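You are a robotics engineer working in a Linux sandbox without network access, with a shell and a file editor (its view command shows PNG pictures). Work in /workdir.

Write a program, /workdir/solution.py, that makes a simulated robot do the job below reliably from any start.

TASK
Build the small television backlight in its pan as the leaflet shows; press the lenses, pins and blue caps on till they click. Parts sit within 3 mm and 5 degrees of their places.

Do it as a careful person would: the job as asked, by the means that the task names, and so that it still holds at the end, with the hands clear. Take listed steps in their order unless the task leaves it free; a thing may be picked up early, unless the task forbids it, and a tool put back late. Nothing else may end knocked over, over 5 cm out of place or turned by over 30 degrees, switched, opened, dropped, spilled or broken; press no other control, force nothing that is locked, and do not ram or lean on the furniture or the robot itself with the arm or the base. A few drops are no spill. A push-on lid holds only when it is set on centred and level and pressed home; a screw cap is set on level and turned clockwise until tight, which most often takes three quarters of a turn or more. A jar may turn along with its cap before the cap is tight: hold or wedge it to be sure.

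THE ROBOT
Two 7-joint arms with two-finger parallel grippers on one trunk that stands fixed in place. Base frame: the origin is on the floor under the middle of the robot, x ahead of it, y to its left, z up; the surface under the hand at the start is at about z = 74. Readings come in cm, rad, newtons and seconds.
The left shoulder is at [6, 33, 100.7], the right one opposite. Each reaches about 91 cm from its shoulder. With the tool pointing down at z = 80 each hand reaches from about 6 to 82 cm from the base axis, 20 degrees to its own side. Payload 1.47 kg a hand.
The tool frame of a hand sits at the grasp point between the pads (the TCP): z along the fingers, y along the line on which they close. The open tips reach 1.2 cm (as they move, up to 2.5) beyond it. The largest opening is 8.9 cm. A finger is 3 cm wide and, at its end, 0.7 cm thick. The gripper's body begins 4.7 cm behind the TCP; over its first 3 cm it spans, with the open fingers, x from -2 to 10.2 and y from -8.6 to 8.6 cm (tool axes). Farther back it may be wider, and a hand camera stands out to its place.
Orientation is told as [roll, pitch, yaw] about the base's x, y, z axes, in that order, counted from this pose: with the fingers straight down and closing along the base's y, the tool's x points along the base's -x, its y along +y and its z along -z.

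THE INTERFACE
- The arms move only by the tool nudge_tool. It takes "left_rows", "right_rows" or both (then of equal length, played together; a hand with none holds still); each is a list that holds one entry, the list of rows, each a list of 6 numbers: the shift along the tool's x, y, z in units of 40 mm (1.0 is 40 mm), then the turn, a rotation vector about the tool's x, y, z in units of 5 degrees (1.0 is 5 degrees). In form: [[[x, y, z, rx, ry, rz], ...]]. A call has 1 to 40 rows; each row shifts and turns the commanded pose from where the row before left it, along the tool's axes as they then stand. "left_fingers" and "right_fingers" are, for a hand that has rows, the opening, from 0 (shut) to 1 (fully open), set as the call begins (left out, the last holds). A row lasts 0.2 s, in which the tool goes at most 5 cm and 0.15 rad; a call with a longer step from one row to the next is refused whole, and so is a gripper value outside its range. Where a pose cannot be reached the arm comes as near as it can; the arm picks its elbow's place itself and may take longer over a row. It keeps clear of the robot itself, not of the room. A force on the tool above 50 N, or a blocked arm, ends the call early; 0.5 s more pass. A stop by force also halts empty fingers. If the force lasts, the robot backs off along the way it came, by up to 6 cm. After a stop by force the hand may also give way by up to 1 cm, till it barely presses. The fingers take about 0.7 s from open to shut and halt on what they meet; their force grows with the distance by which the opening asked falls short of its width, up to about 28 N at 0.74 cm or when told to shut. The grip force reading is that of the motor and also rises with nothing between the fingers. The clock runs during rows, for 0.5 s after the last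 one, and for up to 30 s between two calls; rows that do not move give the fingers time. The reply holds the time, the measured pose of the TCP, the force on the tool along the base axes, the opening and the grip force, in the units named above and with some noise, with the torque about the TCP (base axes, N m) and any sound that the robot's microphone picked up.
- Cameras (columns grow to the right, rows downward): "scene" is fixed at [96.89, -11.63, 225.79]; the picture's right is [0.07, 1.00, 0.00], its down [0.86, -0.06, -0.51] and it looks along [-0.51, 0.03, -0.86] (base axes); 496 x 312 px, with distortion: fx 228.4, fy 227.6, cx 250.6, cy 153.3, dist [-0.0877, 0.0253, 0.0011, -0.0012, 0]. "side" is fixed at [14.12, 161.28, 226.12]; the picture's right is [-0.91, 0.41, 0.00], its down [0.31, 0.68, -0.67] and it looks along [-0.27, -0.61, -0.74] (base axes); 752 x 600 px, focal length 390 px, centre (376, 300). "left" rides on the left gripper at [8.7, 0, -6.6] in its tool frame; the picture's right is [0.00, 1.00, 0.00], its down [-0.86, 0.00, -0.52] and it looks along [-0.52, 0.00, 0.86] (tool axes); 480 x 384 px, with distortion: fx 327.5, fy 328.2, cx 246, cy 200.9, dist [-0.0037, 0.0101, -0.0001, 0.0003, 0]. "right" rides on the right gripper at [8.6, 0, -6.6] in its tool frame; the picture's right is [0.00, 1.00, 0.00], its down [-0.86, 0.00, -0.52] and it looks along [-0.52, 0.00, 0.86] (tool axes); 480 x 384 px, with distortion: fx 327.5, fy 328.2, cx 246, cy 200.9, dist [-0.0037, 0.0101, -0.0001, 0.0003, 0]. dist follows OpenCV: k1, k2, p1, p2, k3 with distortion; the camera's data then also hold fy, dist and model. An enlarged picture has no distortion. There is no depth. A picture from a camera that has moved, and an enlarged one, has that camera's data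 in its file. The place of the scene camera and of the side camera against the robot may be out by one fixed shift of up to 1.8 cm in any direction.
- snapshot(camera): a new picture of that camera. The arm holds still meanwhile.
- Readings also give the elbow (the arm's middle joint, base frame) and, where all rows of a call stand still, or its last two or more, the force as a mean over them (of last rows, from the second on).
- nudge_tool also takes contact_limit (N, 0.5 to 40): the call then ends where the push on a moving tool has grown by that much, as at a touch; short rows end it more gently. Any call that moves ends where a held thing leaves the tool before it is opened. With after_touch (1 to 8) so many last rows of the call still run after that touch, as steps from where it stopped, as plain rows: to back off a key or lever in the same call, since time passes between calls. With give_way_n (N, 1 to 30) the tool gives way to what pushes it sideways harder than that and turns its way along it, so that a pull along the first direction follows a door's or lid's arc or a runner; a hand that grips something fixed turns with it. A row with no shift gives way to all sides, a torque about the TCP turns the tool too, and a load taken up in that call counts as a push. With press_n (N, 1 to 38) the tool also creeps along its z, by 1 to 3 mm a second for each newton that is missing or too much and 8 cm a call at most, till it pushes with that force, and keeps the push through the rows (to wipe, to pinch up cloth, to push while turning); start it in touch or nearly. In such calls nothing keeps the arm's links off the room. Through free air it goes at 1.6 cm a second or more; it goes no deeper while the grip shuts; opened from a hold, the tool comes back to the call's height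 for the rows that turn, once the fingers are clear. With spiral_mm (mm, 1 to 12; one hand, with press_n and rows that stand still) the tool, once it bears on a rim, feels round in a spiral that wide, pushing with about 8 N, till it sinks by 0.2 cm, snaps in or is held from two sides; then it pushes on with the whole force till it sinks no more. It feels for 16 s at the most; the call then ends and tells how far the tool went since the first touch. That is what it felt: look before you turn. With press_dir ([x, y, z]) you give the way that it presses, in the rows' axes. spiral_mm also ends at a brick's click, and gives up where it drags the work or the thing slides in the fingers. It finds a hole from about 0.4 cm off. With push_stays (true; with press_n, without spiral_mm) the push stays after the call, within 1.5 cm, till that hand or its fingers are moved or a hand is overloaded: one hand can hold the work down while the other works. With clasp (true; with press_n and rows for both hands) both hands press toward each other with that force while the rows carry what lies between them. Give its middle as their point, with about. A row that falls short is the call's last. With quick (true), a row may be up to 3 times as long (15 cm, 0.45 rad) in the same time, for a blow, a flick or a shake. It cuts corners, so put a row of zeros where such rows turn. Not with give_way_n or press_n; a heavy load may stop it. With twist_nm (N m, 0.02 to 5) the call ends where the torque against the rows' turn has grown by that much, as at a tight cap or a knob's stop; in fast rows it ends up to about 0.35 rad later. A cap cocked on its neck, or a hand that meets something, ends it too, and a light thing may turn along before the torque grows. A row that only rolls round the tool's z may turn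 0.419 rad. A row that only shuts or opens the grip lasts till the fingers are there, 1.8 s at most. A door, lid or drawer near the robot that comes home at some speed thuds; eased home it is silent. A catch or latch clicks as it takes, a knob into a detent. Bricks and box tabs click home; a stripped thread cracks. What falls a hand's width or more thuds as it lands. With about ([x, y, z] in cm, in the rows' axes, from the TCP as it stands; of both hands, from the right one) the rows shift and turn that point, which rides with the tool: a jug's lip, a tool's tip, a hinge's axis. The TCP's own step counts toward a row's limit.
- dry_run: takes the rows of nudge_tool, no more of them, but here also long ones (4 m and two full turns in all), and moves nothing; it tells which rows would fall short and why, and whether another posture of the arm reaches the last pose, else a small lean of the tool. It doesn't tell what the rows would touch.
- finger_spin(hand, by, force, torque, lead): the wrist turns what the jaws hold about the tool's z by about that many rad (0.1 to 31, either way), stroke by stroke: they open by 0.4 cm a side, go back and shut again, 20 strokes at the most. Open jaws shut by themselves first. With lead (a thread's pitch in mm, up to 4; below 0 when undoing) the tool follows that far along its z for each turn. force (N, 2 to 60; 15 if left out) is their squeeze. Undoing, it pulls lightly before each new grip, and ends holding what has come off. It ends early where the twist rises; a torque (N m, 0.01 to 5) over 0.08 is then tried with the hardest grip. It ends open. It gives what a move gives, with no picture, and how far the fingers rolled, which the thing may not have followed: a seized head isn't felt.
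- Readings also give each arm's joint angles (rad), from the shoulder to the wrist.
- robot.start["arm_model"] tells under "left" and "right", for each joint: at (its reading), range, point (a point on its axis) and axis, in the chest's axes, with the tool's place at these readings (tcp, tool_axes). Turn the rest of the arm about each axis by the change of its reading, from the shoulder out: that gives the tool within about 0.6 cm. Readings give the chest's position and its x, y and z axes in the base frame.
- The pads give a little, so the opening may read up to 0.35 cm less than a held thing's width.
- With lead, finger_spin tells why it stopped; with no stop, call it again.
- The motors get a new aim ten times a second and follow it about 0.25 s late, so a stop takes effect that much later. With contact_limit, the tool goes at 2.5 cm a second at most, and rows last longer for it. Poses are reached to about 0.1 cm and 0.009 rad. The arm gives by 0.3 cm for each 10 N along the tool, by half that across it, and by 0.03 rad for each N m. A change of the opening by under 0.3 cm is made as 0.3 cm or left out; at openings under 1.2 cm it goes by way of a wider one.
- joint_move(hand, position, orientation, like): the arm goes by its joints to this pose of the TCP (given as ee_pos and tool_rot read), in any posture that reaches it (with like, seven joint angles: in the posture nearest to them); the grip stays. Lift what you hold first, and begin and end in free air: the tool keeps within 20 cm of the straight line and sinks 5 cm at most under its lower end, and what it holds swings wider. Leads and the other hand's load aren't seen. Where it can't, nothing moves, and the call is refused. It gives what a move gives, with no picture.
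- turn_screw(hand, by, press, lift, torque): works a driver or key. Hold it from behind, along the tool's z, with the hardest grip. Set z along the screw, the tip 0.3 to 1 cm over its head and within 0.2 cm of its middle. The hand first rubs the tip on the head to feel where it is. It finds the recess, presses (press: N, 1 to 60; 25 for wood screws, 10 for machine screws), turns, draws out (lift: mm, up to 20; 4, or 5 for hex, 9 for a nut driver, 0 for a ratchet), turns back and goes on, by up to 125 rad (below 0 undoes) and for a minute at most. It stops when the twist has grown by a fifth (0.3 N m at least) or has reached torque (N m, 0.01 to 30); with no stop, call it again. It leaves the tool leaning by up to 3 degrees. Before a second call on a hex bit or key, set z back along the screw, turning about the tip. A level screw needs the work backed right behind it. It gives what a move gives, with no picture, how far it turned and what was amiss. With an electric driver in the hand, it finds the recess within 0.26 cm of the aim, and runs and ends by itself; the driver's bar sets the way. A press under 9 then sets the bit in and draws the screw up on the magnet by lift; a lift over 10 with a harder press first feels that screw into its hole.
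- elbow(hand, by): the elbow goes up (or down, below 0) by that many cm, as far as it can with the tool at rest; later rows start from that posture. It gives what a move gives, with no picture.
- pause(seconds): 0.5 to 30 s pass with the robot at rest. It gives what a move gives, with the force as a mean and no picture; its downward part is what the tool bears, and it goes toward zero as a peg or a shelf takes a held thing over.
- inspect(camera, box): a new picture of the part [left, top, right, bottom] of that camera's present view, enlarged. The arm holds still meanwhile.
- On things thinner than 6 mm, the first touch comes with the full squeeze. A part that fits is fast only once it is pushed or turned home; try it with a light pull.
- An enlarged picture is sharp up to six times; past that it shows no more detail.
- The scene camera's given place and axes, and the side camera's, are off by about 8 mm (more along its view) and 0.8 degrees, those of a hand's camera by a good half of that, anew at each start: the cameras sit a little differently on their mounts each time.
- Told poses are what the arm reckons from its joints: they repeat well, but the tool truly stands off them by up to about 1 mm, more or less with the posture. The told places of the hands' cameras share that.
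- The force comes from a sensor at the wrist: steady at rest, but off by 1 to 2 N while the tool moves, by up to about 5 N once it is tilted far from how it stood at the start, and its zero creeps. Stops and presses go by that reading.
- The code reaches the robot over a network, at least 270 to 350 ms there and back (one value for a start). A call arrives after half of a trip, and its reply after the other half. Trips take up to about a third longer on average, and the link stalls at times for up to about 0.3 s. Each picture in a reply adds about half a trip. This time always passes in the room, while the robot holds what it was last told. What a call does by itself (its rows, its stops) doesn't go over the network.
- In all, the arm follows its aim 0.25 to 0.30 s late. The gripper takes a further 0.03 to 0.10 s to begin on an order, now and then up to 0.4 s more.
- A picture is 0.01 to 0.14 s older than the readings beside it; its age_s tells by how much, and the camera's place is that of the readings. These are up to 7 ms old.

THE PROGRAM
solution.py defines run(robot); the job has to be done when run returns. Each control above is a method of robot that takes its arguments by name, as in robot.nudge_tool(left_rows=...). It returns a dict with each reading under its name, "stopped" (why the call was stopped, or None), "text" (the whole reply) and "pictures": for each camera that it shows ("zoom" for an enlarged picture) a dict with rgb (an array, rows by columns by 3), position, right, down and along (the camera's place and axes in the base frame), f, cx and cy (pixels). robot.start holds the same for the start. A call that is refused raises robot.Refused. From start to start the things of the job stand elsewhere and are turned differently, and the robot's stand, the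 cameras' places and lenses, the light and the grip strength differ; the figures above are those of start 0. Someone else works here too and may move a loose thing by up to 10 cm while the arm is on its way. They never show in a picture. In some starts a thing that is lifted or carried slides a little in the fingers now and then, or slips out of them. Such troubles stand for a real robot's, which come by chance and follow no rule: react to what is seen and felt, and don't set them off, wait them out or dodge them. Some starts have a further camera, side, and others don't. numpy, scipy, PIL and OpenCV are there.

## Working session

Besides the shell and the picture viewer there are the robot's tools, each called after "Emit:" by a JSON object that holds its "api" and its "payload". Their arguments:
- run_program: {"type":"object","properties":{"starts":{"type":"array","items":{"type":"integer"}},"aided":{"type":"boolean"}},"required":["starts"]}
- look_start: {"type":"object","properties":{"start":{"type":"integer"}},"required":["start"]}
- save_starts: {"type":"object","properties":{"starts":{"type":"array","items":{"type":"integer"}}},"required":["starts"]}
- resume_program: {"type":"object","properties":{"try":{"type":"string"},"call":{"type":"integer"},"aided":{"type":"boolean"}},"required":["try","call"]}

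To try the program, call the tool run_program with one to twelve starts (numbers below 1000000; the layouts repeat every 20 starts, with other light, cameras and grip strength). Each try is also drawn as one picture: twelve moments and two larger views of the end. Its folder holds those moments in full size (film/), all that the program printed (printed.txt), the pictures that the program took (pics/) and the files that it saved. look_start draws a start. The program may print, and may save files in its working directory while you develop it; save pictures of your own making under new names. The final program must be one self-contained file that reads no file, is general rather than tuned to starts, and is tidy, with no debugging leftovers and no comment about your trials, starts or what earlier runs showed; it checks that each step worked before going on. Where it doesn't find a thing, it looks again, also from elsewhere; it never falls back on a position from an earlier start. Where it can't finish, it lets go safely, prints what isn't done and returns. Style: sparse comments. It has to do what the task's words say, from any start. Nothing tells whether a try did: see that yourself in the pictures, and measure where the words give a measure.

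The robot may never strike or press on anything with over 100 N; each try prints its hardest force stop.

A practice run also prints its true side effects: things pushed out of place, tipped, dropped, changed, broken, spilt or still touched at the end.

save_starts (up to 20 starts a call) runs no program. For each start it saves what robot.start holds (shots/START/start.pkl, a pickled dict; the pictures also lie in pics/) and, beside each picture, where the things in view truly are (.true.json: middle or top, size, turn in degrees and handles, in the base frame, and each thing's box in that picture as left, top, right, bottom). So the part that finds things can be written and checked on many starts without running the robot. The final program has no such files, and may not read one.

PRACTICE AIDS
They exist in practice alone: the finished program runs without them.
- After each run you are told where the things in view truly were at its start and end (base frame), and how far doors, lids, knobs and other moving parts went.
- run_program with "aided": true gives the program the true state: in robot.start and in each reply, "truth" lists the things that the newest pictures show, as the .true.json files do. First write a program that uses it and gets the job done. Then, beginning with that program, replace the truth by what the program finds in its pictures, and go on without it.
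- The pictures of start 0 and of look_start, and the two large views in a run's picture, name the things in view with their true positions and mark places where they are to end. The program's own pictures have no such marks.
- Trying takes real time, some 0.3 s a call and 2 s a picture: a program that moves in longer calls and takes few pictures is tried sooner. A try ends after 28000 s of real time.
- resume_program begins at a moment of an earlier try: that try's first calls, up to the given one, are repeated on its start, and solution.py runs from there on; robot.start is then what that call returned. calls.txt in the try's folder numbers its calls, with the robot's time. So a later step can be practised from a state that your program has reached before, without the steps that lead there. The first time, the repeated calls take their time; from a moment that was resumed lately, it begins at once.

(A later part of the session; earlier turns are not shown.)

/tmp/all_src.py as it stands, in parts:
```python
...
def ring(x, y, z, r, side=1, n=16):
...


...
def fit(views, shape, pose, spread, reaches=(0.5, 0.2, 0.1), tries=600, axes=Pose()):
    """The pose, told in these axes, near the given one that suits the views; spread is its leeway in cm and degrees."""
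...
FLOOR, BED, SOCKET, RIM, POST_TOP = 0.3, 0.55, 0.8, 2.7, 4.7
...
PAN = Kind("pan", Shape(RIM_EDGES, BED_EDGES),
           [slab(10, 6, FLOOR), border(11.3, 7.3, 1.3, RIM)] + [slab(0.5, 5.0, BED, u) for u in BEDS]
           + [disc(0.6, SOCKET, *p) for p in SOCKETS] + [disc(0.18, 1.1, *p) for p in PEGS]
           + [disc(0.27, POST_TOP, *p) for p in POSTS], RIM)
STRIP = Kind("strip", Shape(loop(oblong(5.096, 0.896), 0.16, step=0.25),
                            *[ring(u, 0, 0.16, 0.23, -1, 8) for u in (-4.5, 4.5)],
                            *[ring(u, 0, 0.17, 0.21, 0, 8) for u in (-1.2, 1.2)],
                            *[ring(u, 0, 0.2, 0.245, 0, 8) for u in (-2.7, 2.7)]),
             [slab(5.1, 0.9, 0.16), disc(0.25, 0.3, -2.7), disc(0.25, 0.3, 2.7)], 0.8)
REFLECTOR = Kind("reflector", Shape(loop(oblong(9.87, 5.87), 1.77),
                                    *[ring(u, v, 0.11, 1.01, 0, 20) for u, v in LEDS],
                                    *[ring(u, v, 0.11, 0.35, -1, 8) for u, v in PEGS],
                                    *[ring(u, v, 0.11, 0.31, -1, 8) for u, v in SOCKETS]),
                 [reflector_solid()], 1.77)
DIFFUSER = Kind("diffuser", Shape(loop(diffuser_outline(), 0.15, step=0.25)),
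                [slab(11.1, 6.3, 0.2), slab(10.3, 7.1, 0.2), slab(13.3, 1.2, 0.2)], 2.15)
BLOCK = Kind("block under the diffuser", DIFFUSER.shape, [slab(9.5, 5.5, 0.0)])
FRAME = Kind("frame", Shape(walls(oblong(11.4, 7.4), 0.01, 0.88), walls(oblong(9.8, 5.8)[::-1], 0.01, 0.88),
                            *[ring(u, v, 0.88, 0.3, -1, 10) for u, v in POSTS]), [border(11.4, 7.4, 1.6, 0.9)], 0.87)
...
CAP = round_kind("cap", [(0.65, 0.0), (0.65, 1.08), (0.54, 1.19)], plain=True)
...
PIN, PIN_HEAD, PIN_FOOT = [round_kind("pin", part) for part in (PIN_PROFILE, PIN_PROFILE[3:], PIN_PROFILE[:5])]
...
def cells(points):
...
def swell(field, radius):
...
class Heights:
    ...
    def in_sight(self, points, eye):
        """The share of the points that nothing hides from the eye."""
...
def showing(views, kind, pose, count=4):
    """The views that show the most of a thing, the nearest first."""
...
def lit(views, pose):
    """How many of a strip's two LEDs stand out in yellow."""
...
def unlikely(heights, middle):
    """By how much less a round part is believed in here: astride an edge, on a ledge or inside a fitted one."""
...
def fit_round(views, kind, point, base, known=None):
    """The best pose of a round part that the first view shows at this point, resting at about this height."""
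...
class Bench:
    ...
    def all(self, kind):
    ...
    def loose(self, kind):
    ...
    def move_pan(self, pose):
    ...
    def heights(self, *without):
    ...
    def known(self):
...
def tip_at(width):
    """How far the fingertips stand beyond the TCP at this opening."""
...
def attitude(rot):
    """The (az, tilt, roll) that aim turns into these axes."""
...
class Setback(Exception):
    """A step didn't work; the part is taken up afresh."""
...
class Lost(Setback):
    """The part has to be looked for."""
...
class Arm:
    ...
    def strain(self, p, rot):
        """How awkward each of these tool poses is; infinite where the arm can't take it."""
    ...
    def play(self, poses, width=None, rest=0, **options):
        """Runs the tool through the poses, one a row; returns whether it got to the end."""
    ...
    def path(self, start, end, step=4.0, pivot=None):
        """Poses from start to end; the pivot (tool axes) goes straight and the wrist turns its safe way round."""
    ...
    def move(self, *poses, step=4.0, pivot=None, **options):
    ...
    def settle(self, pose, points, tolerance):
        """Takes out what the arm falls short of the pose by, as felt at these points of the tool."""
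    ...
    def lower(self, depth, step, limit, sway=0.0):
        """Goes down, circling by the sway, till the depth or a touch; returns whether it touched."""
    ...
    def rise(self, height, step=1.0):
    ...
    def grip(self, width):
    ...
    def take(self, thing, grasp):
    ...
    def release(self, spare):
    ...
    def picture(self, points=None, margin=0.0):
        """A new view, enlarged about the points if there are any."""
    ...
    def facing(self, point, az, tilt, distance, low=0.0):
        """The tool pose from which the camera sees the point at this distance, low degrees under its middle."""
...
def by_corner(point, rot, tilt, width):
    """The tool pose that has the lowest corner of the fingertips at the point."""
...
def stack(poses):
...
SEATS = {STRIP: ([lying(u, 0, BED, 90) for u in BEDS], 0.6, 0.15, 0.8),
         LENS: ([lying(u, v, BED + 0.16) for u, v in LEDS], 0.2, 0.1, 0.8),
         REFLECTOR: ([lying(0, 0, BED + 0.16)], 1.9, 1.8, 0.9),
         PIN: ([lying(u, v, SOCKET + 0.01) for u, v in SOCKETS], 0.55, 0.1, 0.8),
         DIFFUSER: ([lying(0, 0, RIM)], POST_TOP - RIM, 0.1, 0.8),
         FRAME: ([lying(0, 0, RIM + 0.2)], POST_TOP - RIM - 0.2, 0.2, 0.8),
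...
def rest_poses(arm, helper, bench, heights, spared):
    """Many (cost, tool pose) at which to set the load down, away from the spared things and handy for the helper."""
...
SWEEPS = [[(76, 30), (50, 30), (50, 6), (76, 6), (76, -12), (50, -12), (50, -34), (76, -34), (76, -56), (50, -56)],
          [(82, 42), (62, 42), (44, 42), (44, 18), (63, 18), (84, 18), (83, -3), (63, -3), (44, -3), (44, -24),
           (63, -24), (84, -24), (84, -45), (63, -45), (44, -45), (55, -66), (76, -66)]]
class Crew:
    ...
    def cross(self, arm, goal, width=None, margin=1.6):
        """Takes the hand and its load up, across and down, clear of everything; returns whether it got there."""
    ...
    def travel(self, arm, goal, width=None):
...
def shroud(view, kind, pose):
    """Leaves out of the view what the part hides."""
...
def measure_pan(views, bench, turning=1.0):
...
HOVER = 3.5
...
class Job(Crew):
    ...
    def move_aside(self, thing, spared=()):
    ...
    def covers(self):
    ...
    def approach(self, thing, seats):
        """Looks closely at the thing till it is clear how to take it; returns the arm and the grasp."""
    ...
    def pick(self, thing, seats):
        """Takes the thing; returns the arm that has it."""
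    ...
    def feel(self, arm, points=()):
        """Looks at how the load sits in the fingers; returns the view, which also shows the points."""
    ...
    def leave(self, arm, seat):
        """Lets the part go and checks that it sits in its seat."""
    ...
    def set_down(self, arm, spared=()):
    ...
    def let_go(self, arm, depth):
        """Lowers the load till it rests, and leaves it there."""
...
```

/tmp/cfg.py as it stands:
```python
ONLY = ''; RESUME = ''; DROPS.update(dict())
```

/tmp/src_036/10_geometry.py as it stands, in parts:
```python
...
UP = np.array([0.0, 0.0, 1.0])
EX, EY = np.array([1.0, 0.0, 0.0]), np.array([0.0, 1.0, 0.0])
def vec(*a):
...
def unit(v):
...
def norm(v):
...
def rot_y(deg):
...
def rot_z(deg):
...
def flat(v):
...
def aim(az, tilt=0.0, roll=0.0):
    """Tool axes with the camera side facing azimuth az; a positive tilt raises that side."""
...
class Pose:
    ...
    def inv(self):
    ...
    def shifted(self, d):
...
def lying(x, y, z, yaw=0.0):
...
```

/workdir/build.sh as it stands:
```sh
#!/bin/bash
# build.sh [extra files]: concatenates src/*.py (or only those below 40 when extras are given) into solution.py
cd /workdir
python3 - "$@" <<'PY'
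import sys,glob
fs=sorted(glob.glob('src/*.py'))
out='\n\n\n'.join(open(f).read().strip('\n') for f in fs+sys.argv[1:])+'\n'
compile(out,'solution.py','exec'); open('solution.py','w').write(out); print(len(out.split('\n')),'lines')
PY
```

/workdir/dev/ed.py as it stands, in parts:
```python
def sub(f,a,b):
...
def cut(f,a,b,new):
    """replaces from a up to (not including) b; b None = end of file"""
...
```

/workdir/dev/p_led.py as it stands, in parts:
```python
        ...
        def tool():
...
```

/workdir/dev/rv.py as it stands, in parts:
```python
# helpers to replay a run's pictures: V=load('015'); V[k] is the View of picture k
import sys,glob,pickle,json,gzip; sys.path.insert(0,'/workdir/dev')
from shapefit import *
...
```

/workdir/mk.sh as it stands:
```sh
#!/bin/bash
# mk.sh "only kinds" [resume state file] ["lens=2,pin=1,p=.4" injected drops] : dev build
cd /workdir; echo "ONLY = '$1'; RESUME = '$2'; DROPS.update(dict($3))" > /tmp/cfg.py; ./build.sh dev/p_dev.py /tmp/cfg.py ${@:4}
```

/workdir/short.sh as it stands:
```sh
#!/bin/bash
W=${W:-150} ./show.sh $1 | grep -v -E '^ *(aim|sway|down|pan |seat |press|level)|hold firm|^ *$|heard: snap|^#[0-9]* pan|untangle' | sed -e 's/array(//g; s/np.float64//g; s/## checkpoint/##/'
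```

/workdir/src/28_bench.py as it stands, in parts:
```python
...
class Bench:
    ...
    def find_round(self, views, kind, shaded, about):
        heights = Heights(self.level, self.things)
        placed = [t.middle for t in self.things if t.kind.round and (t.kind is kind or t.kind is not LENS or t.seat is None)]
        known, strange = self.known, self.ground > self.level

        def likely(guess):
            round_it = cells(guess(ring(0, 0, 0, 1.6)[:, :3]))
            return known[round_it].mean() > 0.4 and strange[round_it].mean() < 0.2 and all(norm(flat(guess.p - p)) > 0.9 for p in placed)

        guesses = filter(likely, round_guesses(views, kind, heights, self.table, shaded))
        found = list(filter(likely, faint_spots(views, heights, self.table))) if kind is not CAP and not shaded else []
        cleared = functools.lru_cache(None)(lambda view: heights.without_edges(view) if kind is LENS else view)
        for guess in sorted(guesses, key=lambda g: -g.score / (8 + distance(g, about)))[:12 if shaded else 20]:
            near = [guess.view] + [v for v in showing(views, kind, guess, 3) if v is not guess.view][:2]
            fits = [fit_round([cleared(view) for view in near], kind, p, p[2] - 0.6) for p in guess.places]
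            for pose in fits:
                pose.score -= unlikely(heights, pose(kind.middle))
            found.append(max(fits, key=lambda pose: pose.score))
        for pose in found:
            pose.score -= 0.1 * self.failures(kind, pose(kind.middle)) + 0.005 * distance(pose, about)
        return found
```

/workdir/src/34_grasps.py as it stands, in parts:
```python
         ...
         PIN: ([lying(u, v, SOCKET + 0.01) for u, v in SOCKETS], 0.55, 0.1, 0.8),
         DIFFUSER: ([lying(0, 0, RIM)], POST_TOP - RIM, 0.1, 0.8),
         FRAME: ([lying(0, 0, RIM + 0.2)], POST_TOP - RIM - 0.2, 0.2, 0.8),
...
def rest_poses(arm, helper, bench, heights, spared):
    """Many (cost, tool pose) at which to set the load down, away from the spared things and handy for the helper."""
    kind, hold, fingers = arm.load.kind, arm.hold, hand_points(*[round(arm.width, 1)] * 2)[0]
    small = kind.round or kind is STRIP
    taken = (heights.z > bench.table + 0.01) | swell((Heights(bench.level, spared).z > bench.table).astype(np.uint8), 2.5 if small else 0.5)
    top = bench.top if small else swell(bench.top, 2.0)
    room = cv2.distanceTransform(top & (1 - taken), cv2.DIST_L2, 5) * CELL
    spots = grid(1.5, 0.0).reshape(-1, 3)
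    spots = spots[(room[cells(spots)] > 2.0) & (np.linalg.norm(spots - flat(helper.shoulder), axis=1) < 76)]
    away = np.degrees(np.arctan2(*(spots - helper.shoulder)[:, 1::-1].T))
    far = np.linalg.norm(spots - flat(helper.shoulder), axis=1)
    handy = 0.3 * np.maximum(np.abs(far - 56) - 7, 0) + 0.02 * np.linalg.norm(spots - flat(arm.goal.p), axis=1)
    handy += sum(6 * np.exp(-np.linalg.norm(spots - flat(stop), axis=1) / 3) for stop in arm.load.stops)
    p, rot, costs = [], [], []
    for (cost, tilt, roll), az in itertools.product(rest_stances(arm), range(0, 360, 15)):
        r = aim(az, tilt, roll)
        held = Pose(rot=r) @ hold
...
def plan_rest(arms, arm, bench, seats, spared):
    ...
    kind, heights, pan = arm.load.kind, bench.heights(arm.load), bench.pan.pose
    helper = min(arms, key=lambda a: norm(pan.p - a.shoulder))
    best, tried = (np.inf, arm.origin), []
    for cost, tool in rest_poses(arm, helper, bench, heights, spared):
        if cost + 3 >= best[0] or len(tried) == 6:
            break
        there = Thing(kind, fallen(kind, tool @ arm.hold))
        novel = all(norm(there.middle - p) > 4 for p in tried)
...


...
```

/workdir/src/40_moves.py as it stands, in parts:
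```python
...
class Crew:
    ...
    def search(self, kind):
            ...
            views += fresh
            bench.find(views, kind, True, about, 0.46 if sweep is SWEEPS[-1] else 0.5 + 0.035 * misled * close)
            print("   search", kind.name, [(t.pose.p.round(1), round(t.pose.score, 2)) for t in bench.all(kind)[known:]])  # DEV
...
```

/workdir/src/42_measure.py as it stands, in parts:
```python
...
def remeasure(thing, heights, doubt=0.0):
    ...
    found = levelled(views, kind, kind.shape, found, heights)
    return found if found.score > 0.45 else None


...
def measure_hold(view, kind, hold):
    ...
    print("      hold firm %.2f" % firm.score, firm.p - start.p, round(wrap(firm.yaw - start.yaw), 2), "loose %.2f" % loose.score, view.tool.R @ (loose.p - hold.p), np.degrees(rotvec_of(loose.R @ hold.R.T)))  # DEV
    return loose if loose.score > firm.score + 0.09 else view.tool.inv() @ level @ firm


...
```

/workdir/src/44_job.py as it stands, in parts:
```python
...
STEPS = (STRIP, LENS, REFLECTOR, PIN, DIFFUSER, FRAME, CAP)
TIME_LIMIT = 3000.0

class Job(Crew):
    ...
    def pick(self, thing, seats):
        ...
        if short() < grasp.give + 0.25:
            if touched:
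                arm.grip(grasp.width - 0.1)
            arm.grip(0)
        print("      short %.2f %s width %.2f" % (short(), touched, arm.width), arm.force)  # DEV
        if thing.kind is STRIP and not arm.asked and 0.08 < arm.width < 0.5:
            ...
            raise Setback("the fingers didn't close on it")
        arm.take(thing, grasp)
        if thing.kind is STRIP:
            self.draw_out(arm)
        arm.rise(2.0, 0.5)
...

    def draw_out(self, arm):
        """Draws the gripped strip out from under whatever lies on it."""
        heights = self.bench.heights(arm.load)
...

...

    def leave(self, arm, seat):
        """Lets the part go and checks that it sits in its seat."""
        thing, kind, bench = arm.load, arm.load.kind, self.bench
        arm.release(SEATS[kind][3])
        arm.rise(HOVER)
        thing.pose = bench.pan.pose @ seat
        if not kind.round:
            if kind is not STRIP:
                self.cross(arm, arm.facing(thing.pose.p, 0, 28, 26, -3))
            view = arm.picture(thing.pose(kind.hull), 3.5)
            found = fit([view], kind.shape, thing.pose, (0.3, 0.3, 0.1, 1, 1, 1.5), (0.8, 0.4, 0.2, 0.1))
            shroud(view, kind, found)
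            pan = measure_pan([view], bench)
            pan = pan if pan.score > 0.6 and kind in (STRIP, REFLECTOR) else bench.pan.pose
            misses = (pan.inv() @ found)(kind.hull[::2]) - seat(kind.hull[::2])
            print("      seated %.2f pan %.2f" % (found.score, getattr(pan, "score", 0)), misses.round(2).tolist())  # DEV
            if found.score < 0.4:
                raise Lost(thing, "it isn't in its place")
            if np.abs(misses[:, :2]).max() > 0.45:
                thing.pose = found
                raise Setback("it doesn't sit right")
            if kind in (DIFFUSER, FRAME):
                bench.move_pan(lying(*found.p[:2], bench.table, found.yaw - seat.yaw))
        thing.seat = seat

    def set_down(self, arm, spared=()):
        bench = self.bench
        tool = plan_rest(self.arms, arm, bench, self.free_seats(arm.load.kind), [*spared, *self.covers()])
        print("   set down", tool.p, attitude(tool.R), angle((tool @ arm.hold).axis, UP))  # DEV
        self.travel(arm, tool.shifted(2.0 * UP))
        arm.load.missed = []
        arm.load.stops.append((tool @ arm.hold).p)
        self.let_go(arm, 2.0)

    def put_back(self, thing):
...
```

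View /workdir/out/m.png

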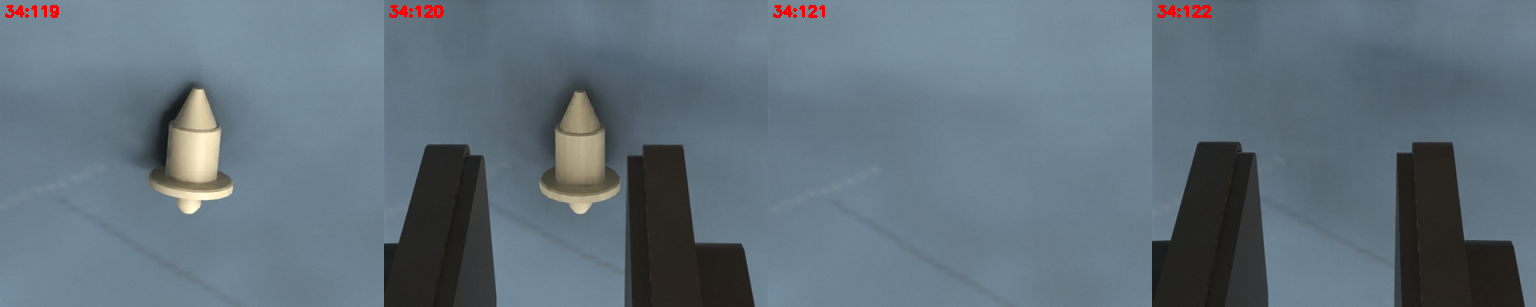

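```bash
cd /workdir && cp -r src /tmp/src_036b && cat dev/ed.py && cat > /tmp/e1.py <<'E'
import sys; sys.path.insert(0,'/workdir/dev')
from ed import *
sub('28','''            round_it = cells(guess(ring(0, 0, 0, 1.6)[:, :3]))
            return known[round_it].mean() > 0.4 and strange[round_it].mean() < 0.2 and all(norm(flat(guess.p - p)) > 0.9 for p in placed)
''','''            round_it = cells(guess(ring(0, 0, 0, 1.6)[:, :3]))
            apart = all(norm(flat(p - q)) > 0.9 for p in placed for q in getattr(guess, "places", [guess.p]))
            return apart and known[round_it].mean() > 0.4 and strange[round_it].mean() < 0.2
''')
sub('28','''            near = [guess.view] + [v for v in showing(views, kind, guess, 3) if v is not guess.view][:2]
            fits = [fit_round([cleared(view) for view in near], kind, p, p[2] - 0.6) for p in guess.places]
            for pose in fits:
                pose.score -= unlikely(heights, pose(kind.middle))
''','''            fits = []
            for p in guess.places:
                others = [v for v in showing(views, kind, guess, 6) if v is not guess.view]
                near = [v for v in others if heights.in_sight(p + ring(0, 0, 0.2, 0.5)[:, :3], v.pose.p) > 0.6] or others
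                fits.append(fit_round([cleared(view) for view in [guess.view] + near[:2]], kind, p, p[2] - 0.6))
                fits[-1].score -= unlikely(heights, fits[-1](kind.middle))
''')
sub('40','0.46 if sweep is SWEEPS[-1]','0.33 if sweep is SWEEPS[-1]')
sub('34','''    top = bench.top if small else swell(bench.top, 2.0)
''','''    top = bench.top
    if not small:
        top = (1 - swell(1 - swell(top, 0.7), 0.7)) | swell(top, 2.0) & (1 - np.maximum.accumulate(top, axis=0))
''')
sub('34','DIFFUSER: ([lying(0, 0, RIM)], POST_TOP - RIM, 0.1, 0.8)','DIFFUSER: ([lying(0, 0, RIM)], POST_TOP - RIM, 0.9, 0.8)')
sub('42','''    return found if found.score > 0.45 else None
''','''    return found if found.score > (0.68 if kind is not FRAME and thing.lost_at is None else 0.45) else None
''')
sub('42','''    return loose if loose.score > firm.score + 0.09 else view.tool.inv() @ level @ firm
''','''    end_on = kind is CAP and abs(start.axis @ unit(view.pose.p - view.tool(hold.p))) > 0.98
    return loose if loose.score > firm.score + 0.09 + 0.2 * end_on else view.tool.inv() @ level @ firm
''')
sub('44','''            if touched:
                arm.grip(grasp.width - 0.1)
            arm.grip(0)
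''','''            for width in [1.25] * (thing.kind is PIN and grasp.width < 1) + [grasp.width - 0.1] * (touched or thing.kind is PIN) + [0]:
                arm.grip(width)
''')
sub('44','''        arm.take(thing, grasp)
        if thing.kind is STRIP:
''','''        if thing.kind is DIFFUSER and grasp.thin:
            self.bite_deeper(arm, thing)
        arm.take(thing, grasp)
        if thing.kind is STRIP:
''')
sub('44','''    def draw_out(self, arm):
''','''    def bite_deeper(self, arm, thing):
        """Raises one end of the diffuser by its pinched tab and rolls the pads down over the tab."""
        corner, (az, _, roll) = vec(-1.5, 0, tip_at(arm.width)), attitude(arm.goal.R)
        raised = arm.goal.shifted(1.5 * UP)
        rolled = Pose(raised(corner), aim(az, -16, roll)) @ Pose(-corner)
        for pose in (raised, rolled):
            any(arm.move(pose, step=0.3, pivot=corner) for _ in range(6))
            print("      bite", arm.width, arm.force)  # DEV
        heel = thing.pose.p - 13.3 * rot_z(az) @ EX
        thing.pose = Pose(heel, rot_z(az) @ rot_y(-3.2) @ rot_z(-az)) @ Pose(-heel) @ thing.pose

    def draw_out(self, arm):
''')
cut('44','    def leave(self, arm, seat):','    def set_down(self','''    def leave(self, arm, seat):
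        """Lets the part go; those that don't click are checked from above, together with their like."""
        thing, bench = arm.load, self.bench
        arm.release(SEATS[thing.kind][3])
        arm.rise(HOVER)
        thing.pose = bench.pan.pose @ seat
        if not thing.kind.round:
            self.cross(arm, arm.facing(bench.pan.pose.p, 0, 28, 26, -3))
            view = arm.picture(bench.pan.pose(PAN.hull), 3.5 - 2.5 * (thing.kind is STRIP))
            for other in [thing] + [t for t in bench.all(thing.kind) if t.seat is not None]:
                self.confirm(view, other, other.seat or seat)
        thing.seat = seat

    def confirm(self, view, thing, seat):
        kind, bench, thing.seat = thing.kind, self.bench, None
        found = fit([view], kind.shape, thing.pose, (0.3, 0.3, 0.1, 1, 1, 1.5), (0.8, 0.4, 0.2, 0.1))
        least = (1.0, 0.6, 0.35)[lit([view], found)] if kind is STRIP else 0.65
        print("      lit", lit([view], found))  # DEV
        rest = copy.deepcopy(view)
        shroud(rest, kind, found)
        pan = measure_pan([rest], bench)
        pan = pan if pan.score > 0.6 and kind in (STRIP, REFLECTOR) else bench.pan.pose
        misses = (pan.inv() @ found)(kind.hull[::2]) - seat(kind.hull[::2])
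        print("      seated %.2f pan %.2f" % (found.score, getattr(pan, "score", 0)), misses.round(2).tolist())  # DEV
        if found.score < least:
            raise Lost(thing, "it isn't in its place")
        if np.abs(misses[:, :2]).max() > (0.3 if kind is STRIP else 0.45) or misses[:, 2].max() > 0.65:
            thing.pose = found
            raise Setback("it doesn't sit right")
        if kind in (DIFFUSER, FRAME):
            bench.move_pan(lying(*found.p[:2], bench.table, found.yaw - seat.yaw))
        thing.seat = seat

''')
sub('44','TIME_LIMIT = 3000.0','TIME_LIMIT = 4000.0')
E
python3 /tmp/e1.py && ./mk.sh "" && cd dev && OMP_NUM_THREADS=1 python3 t_cap.py 2>&1 | sed 's/np.float64//g; s/array//g' | tail -6 | cut -c1-200; cat ../src/10_geometry.py | sed -n 1,114p
```

```text
def sub(f,a,b):
    import glob
    f=glob.glob('/workdir/src/%s*.py'%f)[0] if f[0].isdigit() else '/workdir/'+f
    s=open(f).read(); assert s.count(a)==1,(f,s.count(a),a); open(f,'w').write(s.replace(a,b))
def cut(f,a,b,new):
    """replaces from a up to (not including) b; b None = end of file"""
    import glob
    f=glob.glob('/workdir/src/%s*.py'%f)[0] if f[0].isdigit() else '/workdir/'+f
    s=open(f).read(); assert s.count(a)==1,(f,s.count(a),a); i=s.index(a); j=len(s) if b is None else s.index(b,i+1); open(f,'w').write(s[:i]+new+s[j:])
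2745 lines
True [([61.7, -16.9, 74.5], (0.39))]
False [([62.1, -16.8, 74.5], (0.3)), ([52.8, -2.8, 74.7], (-0.08))]
True [([61.9, -16.9, 74.5], (0.49)), ([64.3, 7.3, 74.5], (0.07)), ([75.3, 7.5, 74.6], (0.09)), ([78.3, -17.3, 74.5], (0.13)), ([59.5, 4.2, 74.2], (0.1))]
False [([62.0, -16.8, 74.6], (0.4)), ([62.6, -17.7, 78.0], (-0.08)), ([58.2, 21.5, 75.8], (-0.19)), ([53.5, 21.4, 75.8], (-0.19)), ([58.2, 25.5, 75.8], (-0.21)), ([59.5, -7.6, 74.5], (-0.04)), ([53.5,
True [([62.0, -16.7, 74.5], (0.42)), ([64.3, 7.1, 74.6], (0.09)), ([78.1, -15.1, 74.4], (0.16)), ([75.3, 7.5, 74.6], (0.07)), ([77.4, 6.0, 74.5], (0.08)), ([78.3, -17.4, 74.5], (0.09)), ([74.0, 6.0, 7
False [([62.0, -16.8, 74.7], (0.6)), ([62.2, -17.6, 78.1], (0.16)), ([58.4, 17.4, 75.9], (-0.17)), ([57.7, 22.5, 76.0], (-0.2)), ([58.3, 21.5, 75.7], (-0.19)), ([53.5, 22.1, 76.0], (-0.2)), ([53.5, 21
"""Builds the small television backlight: strips, lenses, reflector, pins, diffuser, frame, caps."""
import copy
import functools
import itertools

import cv2
import numpy as np
from scipy.spatial.transform import Rotation

UP = np.array([0.0, 0.0, 1.0])
EX, EY = np.array([1.0, 0.0, 0.0]), np.array([0.0, 1.0, 0.0])


def vec(*a):
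    return np.array(a, float)


def unit(v):
    return v / (np.linalg.norm(v, axis=-1, keepdims=True) + 1e-12)


def norm(v):
    return float(np.linalg.norm(v))


def turn(rotvec):
    return cv2.Rodrigues(np.asarray(rotvec, float))[0]


def rotvec_of(rot):
    return Rotation.from_matrix(rot).as_rotvec()


def rot_x(deg):
    return turn(EX * np.radians(deg))


def rot_y(deg):
    return turn(EY * np.radians(deg))


def rot_z(deg):
    return turn(UP * np.radians(deg))


def wrap(deg, period=360.0):
    return (deg + period / 2) % period - period / 2


def heading(v):
    return float(np.degrees(np.arctan2(v[1], v[0])))


def angle(a, b):
    return float(np.degrees(np.arccos(np.clip(unit(a) @ unit(b), -1, 1))))


def flat(v):
    return vec(v[0], v[1], 0.0)


def aim(az, tilt=0.0, roll=0.0):
    """Tool axes with the camera side facing azimuth az; a positive tilt raises that side."""
    return rot_z(az) @ np.diag([1.0, -1.0, -1.0]) @ rot_y(tilt) @ rot_x(roll)


def upright(axis):
    """The smallest rotation that takes z to axis."""
    k = np.cross(UP, axis)
    if norm(k) < 1e-6:
        return np.eye(3) if axis[2] > 0 else rot_x(180)
    return turn(unit(k) * np.radians(angle(UP, axis)))


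class Pose:
    score = 1.0

    def __init__(self, p=(0, 0, 0), rot=None):
        self.p = np.array(p, float)
        self.R = np.eye(3) if rot is None else np.array(rot, float)

    def __call__(self, points):
        return np.asarray(points, float) @ self.R.T + self.p

    def __matmul__(self, other):
        return Pose(self(other.p), self.R @ other.R)

    def inv(self):
        return Pose(-self.R.T @ self.p, self.R.T)

    def shifted(self, d):
        return Pose(self.p + d, self.R)

    def stepped(self, x):
        return Pose(self.p + x[:3], turn(x[3:6]) @ self.R)

    @property
    def yaw(self):
        return heading(self.R[:, 0])

    @property
    def axis(self):
        return self.R[:, 2]


def lying(x, y, z, yaw=0.0):
    return Pose((x, y, z), rot_z(yaw))


def box_points(low, high, step):
    """Points on the faces of a box."""
    axes = [np.linspace(a, b, max(2, int(np.ceil((b - a) / step)) + 1)) for a, b in zip(low, high)]
    grid = np.stack(np.meshgrid(*axes, indexing="ij"), -1).reshape(-1, 3)
    return grid[np.any(np.isclose(grid, low) | np.isclose(grid, high), axis=1)]
```

```bash
cd /workdir && cat > /tmp/flat.py <<'E'
_fit = Job.fit_part
def fit_part(self, thing):
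    if thing.kind is DIFFUSER and not hasattr(self, "flat"):
        self.flat = True
        return self.move_aside(thing)
    _fit(self, thing)
Job.fit_part = fit_part
Job.clear_rim = lambda self: None
PATIENCE = 5
E
./mk.sh "diffuser" "" "" /tmp/flat.py
```

```text
2756 lines
```

Emit:
{"api": "run_program", "payload": {"starts": [131,125,127,120], "aided": true}}

```text
start 131: the program ran to its end; ended at 146 s after 61 calls; force stops 0; side effects: none; picture: runs/037_start131/film.png
truly, at the start (base frame, cm): small backlight pan middle [66.1, -11.5, 76.3], turned -91.0 degrees; short light strip middle [58.6, 4.1, 74.8], turned -75.0 degrees; short light strip middle [73.7, 8.4, 75.2], turned 48.0 degrees; short light strip middle [58.6, 5.5, 74.8], turned -77.0 degrees; small white reflector middle [71.2, 17.0, 74.9], turned -2.0 degrees; small diffuser middle [70.2, -40.1, 76.1], turned -96.0 degrees; black panel frame middle [50.0, -41.7, 74.4], turned -96.0 degrees; round lens middle [48.6, 24.5, 75.8], turned -90.0 degrees; round lens middle [48.6, 20.5, 75.8], turned -90.0 degrees; round lens middle [48.6, 16.5, 75.8], turned -90.0 degrees; round lens middle [53.6, 24.5, 75.8], turned -90.0 degrees; round lens middle [53.6, 20.5, 75.8], turned -90.0 degrees; round lens middle [53.6, 16.5, 75.8], turned -90.0 degrees; support pin middle [41.2, 5.1, 74.5], turned 134.0 degrees; support pin middle [81.3, -4.4, 74.5], turned -63.0 degrees; blue push cap middle [42.8, 10.6, 74.6], turned 11.0 degrees
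truly, at the end (base frame, cm): small backlight pan middle [66.1, -11.5, 76.3], turned -91.0 degrees; short light strip middle [58.6, 4.1, 74.8], turned -75.0 degrees; short light strip middle [73.7, 8.4, 75.2], turned 48.0 degrees; short light strip middle [58.6, 5.5, 74.8], turned -77.0 degrees; small white reflector middle [71.2, 17.0, 74.9], turned -2.0 degrees; small diffuser middle [66.1, -11.5, 76.9], turned 90.0 degrees; black panel frame middle [50.0, -41.7, 74.4], turned -96.0 degrees; support pin middle [81.3, -4.4, 74.5], turned -63.0 degrees; blue push cap middle [52.4, -24.7, 74.6], turned -118.0 degrees; silver tuner middle [51.6, -63.1, 74.8], turned -90.0 degrees; white tray middle [59.6, 57.5, 75.2], turned -90.0 degrees; black loudspeaker middle [60.6, -62.5, 74.9], turned -92.0 degrees; orange lens pack middle [69.6, -62.5, 75.0], turned -95.0 degrees; white spares box inner wall middle [62.1, -73.7, 74.1], turned to 0.0 degrees (shut 90.0, open 0.0); white spares box wall top middle [62.1, -76.4, 74.1], turned to -0.0 degrees (shut 90.0, open 0.0); white spares box right front ear middle [51.0, -79.1, 74.1], turned to -0.0 degrees (shut 90.0, open 0.0)
truly, parts that move: white spares box inner wall turns from 90 (shut) to 0 (open) degrees: 0 at the start, 0 to 0 on the way, 0 at the end; white spares box left front ear turns from 90 (shut) to 0 (open) degrees: -0 at the start, -0 to -0 on the way, -0 at the end; white spares box front wall turns from 90 (shut) to 0 (open) degrees: -0 at the start, -0 to -0 on the way, -0 at the end; white spares box right front ear turns from 90 (shut) to 0 (open) degrees: -0 at the start, -0 to -0 on the way, -0 at the end; white spares box wall top turns from 90 (shut) to 0 (open) degrees: -0 at the start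, -0 to -0 on the way, -0 at the end
                                                                                                                                                                                                                                                                                                                                                                                                                                                                                                                                                                                                                                                                                                                                                                                                                                                                                                                                                                                                                                                                                                                                                                                                                                                                                                                                                                                                                                                                                                                                                                                                                                                                                                                                                                                                                                                                                                                                                                                                                                                                                                                                                                                                                                                                                                                                                                                                                                                           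                                                             END {'strip': 3, 'lens': 6, 'reflector': 1, 'pin': 2, 'frame': 1, 'cap': 4}

start 125: the program ran to its end; ended at 142 s after 62 calls; force stops 0; side effects: none; picture: runs/037_start125/film.png
truly, at the start (base frame, cm): small backlight pan middle [71.8, -12.1, 76.3], turned -98.0 degrees; short light strip middle [57.1, -34.1, 74.2], turned -9.0 degrees; short light strip middle [47.5, -32.5, 74.2], turned 179.0 degrees; short light strip middle [70.4, 13.5, 75.4], turned -79.0 degrees; small white reflector middle [73.5, 17.4, 74.9], turned -85.0 degrees; small diffuser middle [74.5, -42.9, 76.1], turned -86.0 degrees; black panel frame middle [55.8, -38.3, 74.4], turned -92.0 degrees; round lens middle [53.6, 24.5, 75.8], turned -90.0 degrees; round lens middle [53.6, 20.5, 75.8], turned -90.0 degrees; round lens middle [53.6, 16.5, 75.8], turned -90.0 degrees; round lens middle [58.6, 24.5, 75.8], turned -90.0 degrees; round lens middle [58.6, 20.5, 75.8], turned -90.0 degrees; round lens middle [58.6, 16.5, 75.8], turned -90.0 degrees; support pin middle [50.0, 2.7, 74.5], turned 83.0 degrees; support pin middle [48.0, 25.0, 74.5], turned -129.0 degrees; blue push cap middle [63.8, 18.0, 74.6], turned 173.0 degrees
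truly, at the end (base frame, cm): small backlight pan middle [71.8, -12.1, 76.3], turned -98.0 degrees; short light strip middle [57.1, -34.1, 74.2], turned -9.0 degrees; short light strip middle [47.5, -32.5, 74.2], turned 179.0 degrees; short light strip middle [70.4, 13.5, 75.4], turned -79.0 degrees; small white reflector middle [73.5, 17.4, 74.9], turned -85.0 degrees; small diffuser middle [71.8, -12.1, 76.9], turned 82.0 degrees; black panel frame middle [55.8, -38.3, 74.4], turned -92.0 degrees; round lens middle [58.6, 16.5, 75.8], turned -90.0 degrees; blue push cap middle [63.8, 18.0, 74.6], turned 173.0 degrees; blue push cap middle [77.0, 4.6, 74.6], turned 26.0 degrees; silver tuner middle [56.6, -63.1, 74.8], turned -90.0 degrees; white tray middle [64.6, 57.5, 75.2], turned -90.0 degrees; black loudspeaker middle [65.6, -62.5, 74.9], turned -92.0 degrees; orange lens pack middle [74.6, -62.5, 75.0], turned -95.0 degrees; white spares box inner wall middle [67.1, -73.7, 74.1], turned to 0.0 degrees (shut 90.0, open 0.0); white spares box right front ear middle [56.0, -79.1, 74.1], turned to -0.0 degrees (shut 90.0, open 0.0)
truly, parts that move: white spares box inner wall turns from 90 (shut) to 0 (open) degrees: 0 at the start, 0 to 0 on the way, 0 at the end; white spares box wall top turns from 90 (shut) to 0 (open) degrees: -0 at the start, -0 to -0 on the way, -0 at the end; white spares box right front ear turns from 90 (shut) to 0 (open) degrees: -0 at the start, -0 to -0 on the way, -0 at the end
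                                                                                                                                                                                                                                                                                                                                                                                                                                                                                                                                                                                                                                                                                                                                                                                                                                                                                                                                                                                                                                                                                                                                                                                                                                                                                                                                                                                                                                                                                                                                                                                                                                                                                                                                                                                                                                                                                                                                                                                                                                                                                                                                                                                                                                                                                                                                                                                                                                                                                                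                        END {'strip': 3, 'lens': 6, 'reflector': 1, 'pin': 2, 'frame': 1, 'cap': 4}

start 127: the program ran to its end; ended at 308 s after 131 calls; force stops 0; side effects: none; picture: runs/037_start127/film.png
truly, at the start (base frame, cm): small backlight pan middle [68.7, -27.8, 76.3], turned -89.0 degrees; short light strip middle [70.4, -10.3, 74.2], turned -63.0 degrees; short light strip middle [52.3, -39.1, 75.0], turned 3.0 degrees; short light strip middle [54.3, -55.2, 74.2], turned 10.0 degrees; small white reflector middle [88.1, 5.5, 74.9], turned -179.0 degrees; small diffuser middle [74.3, -57.7, 76.1], turned -97.0 degrees; black panel frame middle [55.5, -53.2, 74.4], turned -86.0 degrees; round lens middle [53.6, 9.5, 75.8], turned -90.0 degrees; round lens middle [53.6, 5.5, 75.8], turned -90.0 degrees; round lens middle [53.6, 1.5, 75.8], turned -90.0 degrees; round lens middle [58.6, 9.5, 75.8], turned -90.0 degrees; round lens middle [58.6, 5.5, 75.8], turned -90.0 degrees; round lens middle [58.6, 1.5, 75.8], turned -90.0 degrees; support pin middle [46.8, -14.4, 74.5], turned 65.0 degrees; support pin middle [70.3, 2.4, 74.5], turned 157.0 degrees; blue push cap middle [50.1, -8.2, 74.6], turned 134.0 degrees
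truly, at the end (base frame, cm): small backlight pan middle [75.2, -33.2, 76.3], turned -89.0 degrees; short light strip middle [70.4, -10.3, 74.2], turned -63.0 degrees; short light strip middle [52.3, -39.1, 75.0], turned 3.0 degrees; short light strip middle [54.3, -55.2, 74.2], turned 10.0 degrees; small white reflector middle [88.1, 5.5, 74.9], turned -179.0 degrees; small diffuser middle [58.3, 21.5, 74.1], turned 0.0 degrees; black panel frame middle [55.5, -53.2, 74.4], turned -86.0 degrees; round lens middle [58.6, 9.5, 75.8], turned -90.0 degrees; round lens middle [58.6, 5.5, 75.8], turned -90.0 degrees; round lens middle [58.6, 1.5, 75.8], turned -90.0 degrees; support pin middle [70.3, 2.4, 74.5], turned 157.0 degrees; blue push cap middle [62.5, -4.2, 74.6], turned 91.0 degrees; blue push cap middle [80.7, -14.0, 74.6], turned -61.0 degrees; white tray middle [64.6, 42.5, 75.2], turned -90.0 degrees; silver tuner middle [56.6, -78.1, 74.8], turned -90.0 degrees; plate rest middle [74.3, -57.7, 75.0], turned -97.0 degrees
truly, parts that move: white spares box inner wall turns from 90 (shut) to 0 (open) degrees: 0 at the start, 0 to 0 on the way, 0 at the end
                                                                                                                                                                                                                                                                                                                                                                                                                                                                                                                                                                                                                                                                                                                                                                                                                                                                                                                                                                                                                                                                                                                                                                                                                                                    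                                                                                                                                                                                                                                                                                                                                                                                                                                                                                                                                                                                                                                                                                                                                                                                                                                                                                                                                                                                                                                                                                                                                                                                                                                                                    END {'strip': 3, 'lens': 6, 'reflector': 1, 'pin': 2, 'frame': 1, 'cap': 4}

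start 120: the program ran to its end; ended at 137 s after 58 calls; force stops 0; side effects: none; picture: runs/037_start120/film.png
truly, at the start (base frame, cm): small backlight pan middle [70.3, -17.2, 76.3], turned -91.0 degrees; short light strip middle [48.6, -25.0, 75.7], turned 49.0 degrees; short light strip middle [47.3, -43.3, 74.8], turned 4.0 degrees; short light strip middle [74.6, 8.6, 74.3], turned 54.0 degrees; small white reflector middle [73.3, 12.9, 74.9], turned -82.0 degrees; small diffuser middle [74.6, -45.0, 76.1], turned -91.0 degrees; black panel frame middle [55.2, -44.0, 74.4], turned -93.0 degrees; round lens middle [53.6, 19.5, 75.8], turned -90.0 degrees; round lens middle [53.6, 15.5, 75.8], turned -90.0 degrees; round lens middle [53.6, 11.5, 75.8], turned -90.0 degrees; round lens middle [58.6, 19.5, 75.8], turned -90.0 degrees; round lens middle [58.6, 15.5, 75.8], turned -90.0 degrees; round lens middle [58.6, 11.5, 75.8], turned -90.0 degrees; support pin middle [76.8, -1.2, 74.5], turned -139.0 degrees; support pin middle [69.2, -1.2, 74.5], turned 14.0 degrees; blue push cap middle [52.4, -5.8, 74.6], turned -142.0 degrees
truly, at the end (base frame, cm): small backlight pan middle [70.3, -17.2, 76.3], turned -91.0 degrees; short light strip middle [47.3, -43.3, 74.8], turned 4.0 degrees; short light strip middle [74.6, 8.6, 74.3], turned 54.0 degrees; small white reflector middle [73.3, 12.9, 74.9], turned -82.0 degrees; small diffuser middle [70.3, -17.3, 76.9], turned 89.0 degrees; black panel frame middle [55.2, -44.0, 74.4], turned -93.0 degrees; round lens middle [58.6, 19.5, 75.8], turned -90.0 degrees; round lens middle [58.6, 15.5, 75.8], turned -90.0 degrees; round lens middle [58.6, 11.5, 75.8], turned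 -90.0 degrees; support pin middle [76.8, -1.2, 74.5], turned -139.0 degrees; support pin middle [69.2, -1.2, 74.5], turned 14.0 degrees; blue push cap middle [81.5, -12.5, 74.6], turned 148.0 degrees; blue push cap middle [64.8, -35.0, 74.6], turned -176.0 degrees; silver tuner middle [56.6, -68.1, 74.8], turned -90.0 degrees; white tray middle [64.6, 52.5, 75.2], turned -90.0 degrees; black loudspeaker middle [65.6, -67.5, 74.9], turned -92.0 degrees
truly, parts that move: white spares box inner wall turns from 90 (shut) to 0 (open) degrees: 0 at the start, 0 to 0 on the way, 0 at the end; white spares box front wall turns from 90 (shut) to 0 (open) degrees: -0 at the start, -0 to -0 on the way, -0 at the end
                                                                                                                                                                                                                                                                                                                                                                                                                                                                                                                                                                                                                                                                                                                                                                                                                                                                                                                                                                                                                                                                                                                                                                                                                                                                                                                                                                                                                                                                                                                                                                                                                                                                                                                                              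                                                                                                                                                                                                                                                                                                                                                                                                                                                                                                                                                                                                                                                                                                                                                                          END {'strip': 3, 'lens': 6, 'reflector': 1, 'pin': 2, 'frame': 1, 'cap': 4}
```

```bash
cd /workdir && for s in 131 127; do echo == $s; grep -v "(pic" runs/037_start$s/printed.txt | tail -n +3 | cut -c1-190 | grep -v '^ *$'; done; grep -h -E "bite|left the|hold|seated" runs/037_start12[05]/printed.txt | cut -c1-150
```

```text
== 131
      large 0.97 [ 70.25 -39.97  76.01] 0.2960986534045985
      level 0.95 [ 70.23 -39.98  75.98]
   pick diffuser right fit 0.3 [ 68.9 -53.   77.9] [-96.  -0.   0.]
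      short 0.00 False width 2.39 [-0.1  0.2  0.1]
      hold firm 0.65 [-0.02  0.04  0.  ] 0.28 loose 0.77 [ 0.13 -0.21  0.02] [-0.64  0.1   0.46]
   set down [ 68.9  -53.03  77.92] [-95.78  -0.    -0.29] 0.6497516412047389
## checkpoint 38 t 97 done 0
      large 0.98 [ 70.21 -40.02  76.02] 0.20369195939490137
      level 0.93 [ 70.19 -40.    75.98]
   pick diffuser right fit 1.0 [ 68.9 -53.1  77.9] [-96.  -0.   0.]
      short -0.02 False width 2.39 [-0.1  0.   0.1]
      hold firm 0.71 [-0.04 -0.04  0.  ] 0.11 loose 0.75 [ 0.1  -0.28  0.02] [-0.8   0.07  0.45]
      hold firm 0.74 [-0.04  0.2   0.  ] -0.26 loose 0.87 [-0.13  0.16  0.17] [-0.46 -0.79  0.49]
      pan 0.68 [-0.1  -0.06  0.1 ] -0.03 0.33
      aim [90.  0.  0.] [-0.05  0.01 -0.  ] [-0.05 -0.05 -0.24]
      sway 1.38 [-0.4  0.2 -0.6]
      down 0.06 [-0.4  0.5  1.8]
      lit 0
      seated 0.90 pan 1.00 [[-0.03, -0.04, 0.22], [0.03, -0.04, 0.26], [-0.03, -0.17, 0.03], [0.03, -0.17, 0.07]]
## checkpoint 60 t 142 done 1
== 127
      large 0.98 [ 74.27 -57.69  75.98] 0.058375191505049974
      level 0.97 [ 74.27 -57.67  76.  ]
   pick diffuser right fit 1.6 [ 76.  -44.6  77.9] [82. -0.  0.]
      short 0.06 False width 2.41 [-0.1 -0.5  0.4]
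      hold firm 0.55 [ 0.03 -0.21  0.  ] -0.03 loose 0.77 [-0.14  0.04  0.19] [-0.47 -0.68  0.68]
   set down [45.48 21.69 76.06] [180.     0.28   0.36] 0.00011459347208369784
## checkpoint 36 t 101 done 0
      large 0.98 [58.44 21.7  74.08] 0.570883573321742
      level 0.96 [58.46 21.72 74.  ]
      large 0.77 [58.45 21.73 74.05] 0.2716645597956764
      level 0.76 [58.45 21.73 74.  ]
   pick diffuser right fit 11.7 [45.7 21.7 76.5] [180.   8.   0.]
      short 0.19 True width 2.41 [1.2 0.3 4.5]
      bite 2.41 [-0.1 -0.2 -0.7]
         (nudge_tool 48: ['stopped in row 3 (right hand): the held thing left the tool; the commanded pose is now the measured one'])
      bite 0.0 [-0.1 -0.2  0. ]
      hold firm 0.17 [-0.01  0.16  0.  ] 2.4 loose 0.25 [ 0.13  0.15 -0.1 ] [-0.99 -2.67  0.53]
      hold firm 0.06 [-0.06  0.1   0.  ] -0.21 loose 0.21 [-0.01  0.39  0.18] [ 3.85  0.29 -0.77]
      pan 0.75 [-0.26 -0.1  -0.04] -0.28 0.35
      aim [ 87. -19.  -5.] [-0.02 -0.01  0.06] [-0.22  0.21  0.03]
      sway 1.45 [-0.2 -0.2  0.2]
      down -0.2 [-0.3 -0.4  0.1]
      lit 0
      seated 0.65 pan 1.00 [[0.05, -0.24, 0.25], [0.0, -0.25, 0.18], [0.05, -0.15, 0.41], [0.0, -0.15, 0.34]]
diffuser: it isn't in its place
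   search diffuser [(array([ 70. , -29.1,  74.1]), 0.51)]
      TRUE? ([58.3, 21.6, 74.1], 0, 0.0) ([58.3, 21.6, 74.1], 0, 0.0)
## checkpoint 67 t 166 done 0
      large 0.26 [ 70.25 -28.77  74.06] 0.7164377293572785
      level 0.26 [ 70.4  -28.95  74.3 ]
      TRUE ([58.3, 21.6, 74.1], 0, 0.0)
diffuser: it isn't where it was seen
## checkpoint 69 t 172 done 0
   search diffuser []
   search diffuser [(array([59.4, 21.7, 74.1]), 0.58)]
      TRUE? ([58.3, 21.6, 74.1], 0, 0.0) ([58.3, 21.6, 74.1], 0, 0.0)
      large 0.92 [58.33 21.58 74.13] 0.6445359711879343
      level 0.9 [58.33 21.58 74.  ]
   pick diffuser right fit 12.0 [45.6 21.6 76.5] [-180.    8.    0.]
      short 0.20 True width 2.41 [0.9 0.2 4.3]
      bite 2.41 [-0.1 -0.1 -0.7]
         (nudge_tool 108: ['stopped in row 3 (right hand): the held thing left the tool; the commanded pose is now the measured one'])
      bite 0.0 [ 0.4 -0.3  0. ]
      hold firm 0.16 [-0.01  0.29  0.  ] 2.46 loose 0.25 [ 0.04  0.33 -0.  ] [-0.03 -3.32  0.57]
      hold firm 0.16 [ 0.17 -0.04  0.  ] -0.26 loose 0.30 [-0.03 -0.29  0.25] [ 0.17  1.01 -1.05]
      pan 0.15 [-0.49  0.18  0.02] -1.22 0.02
      pan found 0.83 [ 6.67 -5.31  0.07] 91.16477273749497
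      hold firm 0.08 [0.   0.07 0.  ] 0.34 loose 0.43 [0.31 0.27 0.11] [-6.74 -0.23 -0.78]
      pan 0.72 [-0.2  -0.06  0.05] -0.1 0.21
         (nudge_tool 124: ['right hand out of reach, approached as far as the arm can: row 1 (row 1: the arm is stretched; short by 0.6 cm and 0.035 rad)'])
      aim [ 90. -17.   6.] [ 0.47 -1.38  1.78] [-0.28 -5.25  2.2 ]
      sway 3.25 [ 0.4 -0.4 -0.3]
      down 0.28 [-0.1 -0.2  0.5]
      lit 0
      seated 0.65 pan 1.00 [[0.05, -0.16, 0.28], [0.08, -0.16, 0.36], [0.05, -0.23, 0.19], [0.08, -0.23, 0.27]]
## checkpoint 130 t 304 done 1
      hold firm 0.74 [ 0.05 -0.13  0.  ] 0.28 loose 0.90 [-0.01 -0.09  0.09] [ 0.27 -0.31  0.1 ]
      hold firm 0.80 [-0.01 -0.09  0.  ] 0.34 loose 0.86 [-0.06 -0.07  0.06] [ 0.35 -0.23  0.14]
      hold firm 0.77 [ 0.   -0.01  0.  ] -0.02 loose 0.85 [-0.08 -0.14  0.15] [ 0.68 -0.84 -0.07]
      seated 0.89 pan 1.00 [[0.12, -0.01, 0.22], [0.12, -0.01, 0.23], [0.12, -0.01, 0.11], [0.12, -0.01, 0.11]]
      hold firm 0.63 [0.02 0.04 0.  ] 0.05 loose 0.79 [-0.12  0.05  0.12] [-0.27 -1.02  0.51]
      hold firm 0.67 [-0.04  0.08  0.  ] 0.05 loose 0.83 [-0.17  0.1   0.12] [-0.27 -1.    0.58]
      hold firm 0.85 [-0.  0.  0.] 0.0 loose 0.86 [-0.01  0.01  0.02] [-0.03 -0.1  -0.04]
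      seated 0.89 pan 1.00 [[0.01, 0.12, 0.18], [0.1, 0.12, 0.16], [0.01, -0.04, 0.15], [0.1, -0.04, 0.13]]
```

```bash
cd /workdir && cat > /tmp/e2.py <<'E'
import sys; sys.path.insert(0,'/workdir/dev')
from ed import *
cut('44','    def bite_deeper(self','    def draw_out(self','')
sub('44','''        if thing.kind is DIFFUSER and grasp.thin:
            self.bite_deeper(arm, thing)
''','')
sub('44','if kind is STRIP else 0.65\n','if kind is STRIP else 0.74\n')
sub('34','''    best, tried = (np.inf, arm.origin), []
''','''    best, tried = (np.inf, arm.origin), []
    if kind is DIFFUSER:
        tools = [lying(*t.pose.p, t.pose.yaw + yaw) @ arm.hold.inv() for t in bench.all(BLOCK) for yaw in (0, 180)]
        return min(tools + [arm.origin], key=lambda tool: arm.strain(*stack([tool]))[0] + 5 * (tool is arm.origin))
''')
E
python3 /tmp/e2.py; cat > /tmp/flat.py <<'E'
def fit_part(self, thing):
    arm = self.pick(thing, []); self.feel(arm)
    b = self.bench; H = b.heights(thing)
    tool = next(rest_poses(arm, arm, b, H, self.covers()))[1]
    self.travel(arm, tool.shifted(2 * UP)); self.let_go(arm, 2.0)
    for tilt, u, pre in ((3, 11.6, .25), (0, 11.6, .25), (0, 11.6, .5), (-3, 11.6, .3), (1.5, 11.6, 0.1), (-25, 11.6, .25)):
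        arm, grasp = self.approach(thing, [])
        half = 0 if (thing.pose.inv() @ thing.pose @ grasp.pose).p[0] > 0 else 180
        tool = thing.pose @ lying(0, 0, 0, half) @ (by_corner(vec(u, 0, 0), aim(0, tilt), 1, 2.4) if tilt >= 0 else by_corner(vec(13.0, 0, 0), aim(0, tilt), -1, 2.4))
        self.travel(arm, tool.shifted(HOVER * UP), 3.4)
        arm.lower(HOVER - 0.7, 0.5, 4.0); arm.settle(tool.shifted(0.7 * UP), vec(0, 0, 2.5)[None], 0.12)
        arm.lower(1.1, 0.09, 2.0); arm.play([arm.goal.shifted(pre * arm.down)]); arm.grip(2.3); arm.grip(0)
        out = [round(arm.width, 2)]
        for k in range(5):
            arm.rise(1.0, 0.3); out.append((round(arm.width, 2), round(arm.force[2], 1)))
            if arm.width < 1: break
        print("TILT", tilt, pre, out)
        if arm.width > 1:
            arm.picture(); arm.lower(4.9, 0.3, 4.0)
        arm.grip(3.4); arm.rise(HOVER)
    raise SystemError("done")
Job.fit_part = fit_part
Job.clear_rim = lambda self: None
E
./mk.sh "diffuser" "" "" /tmp/flat.py
```

```text
2760 lines
```

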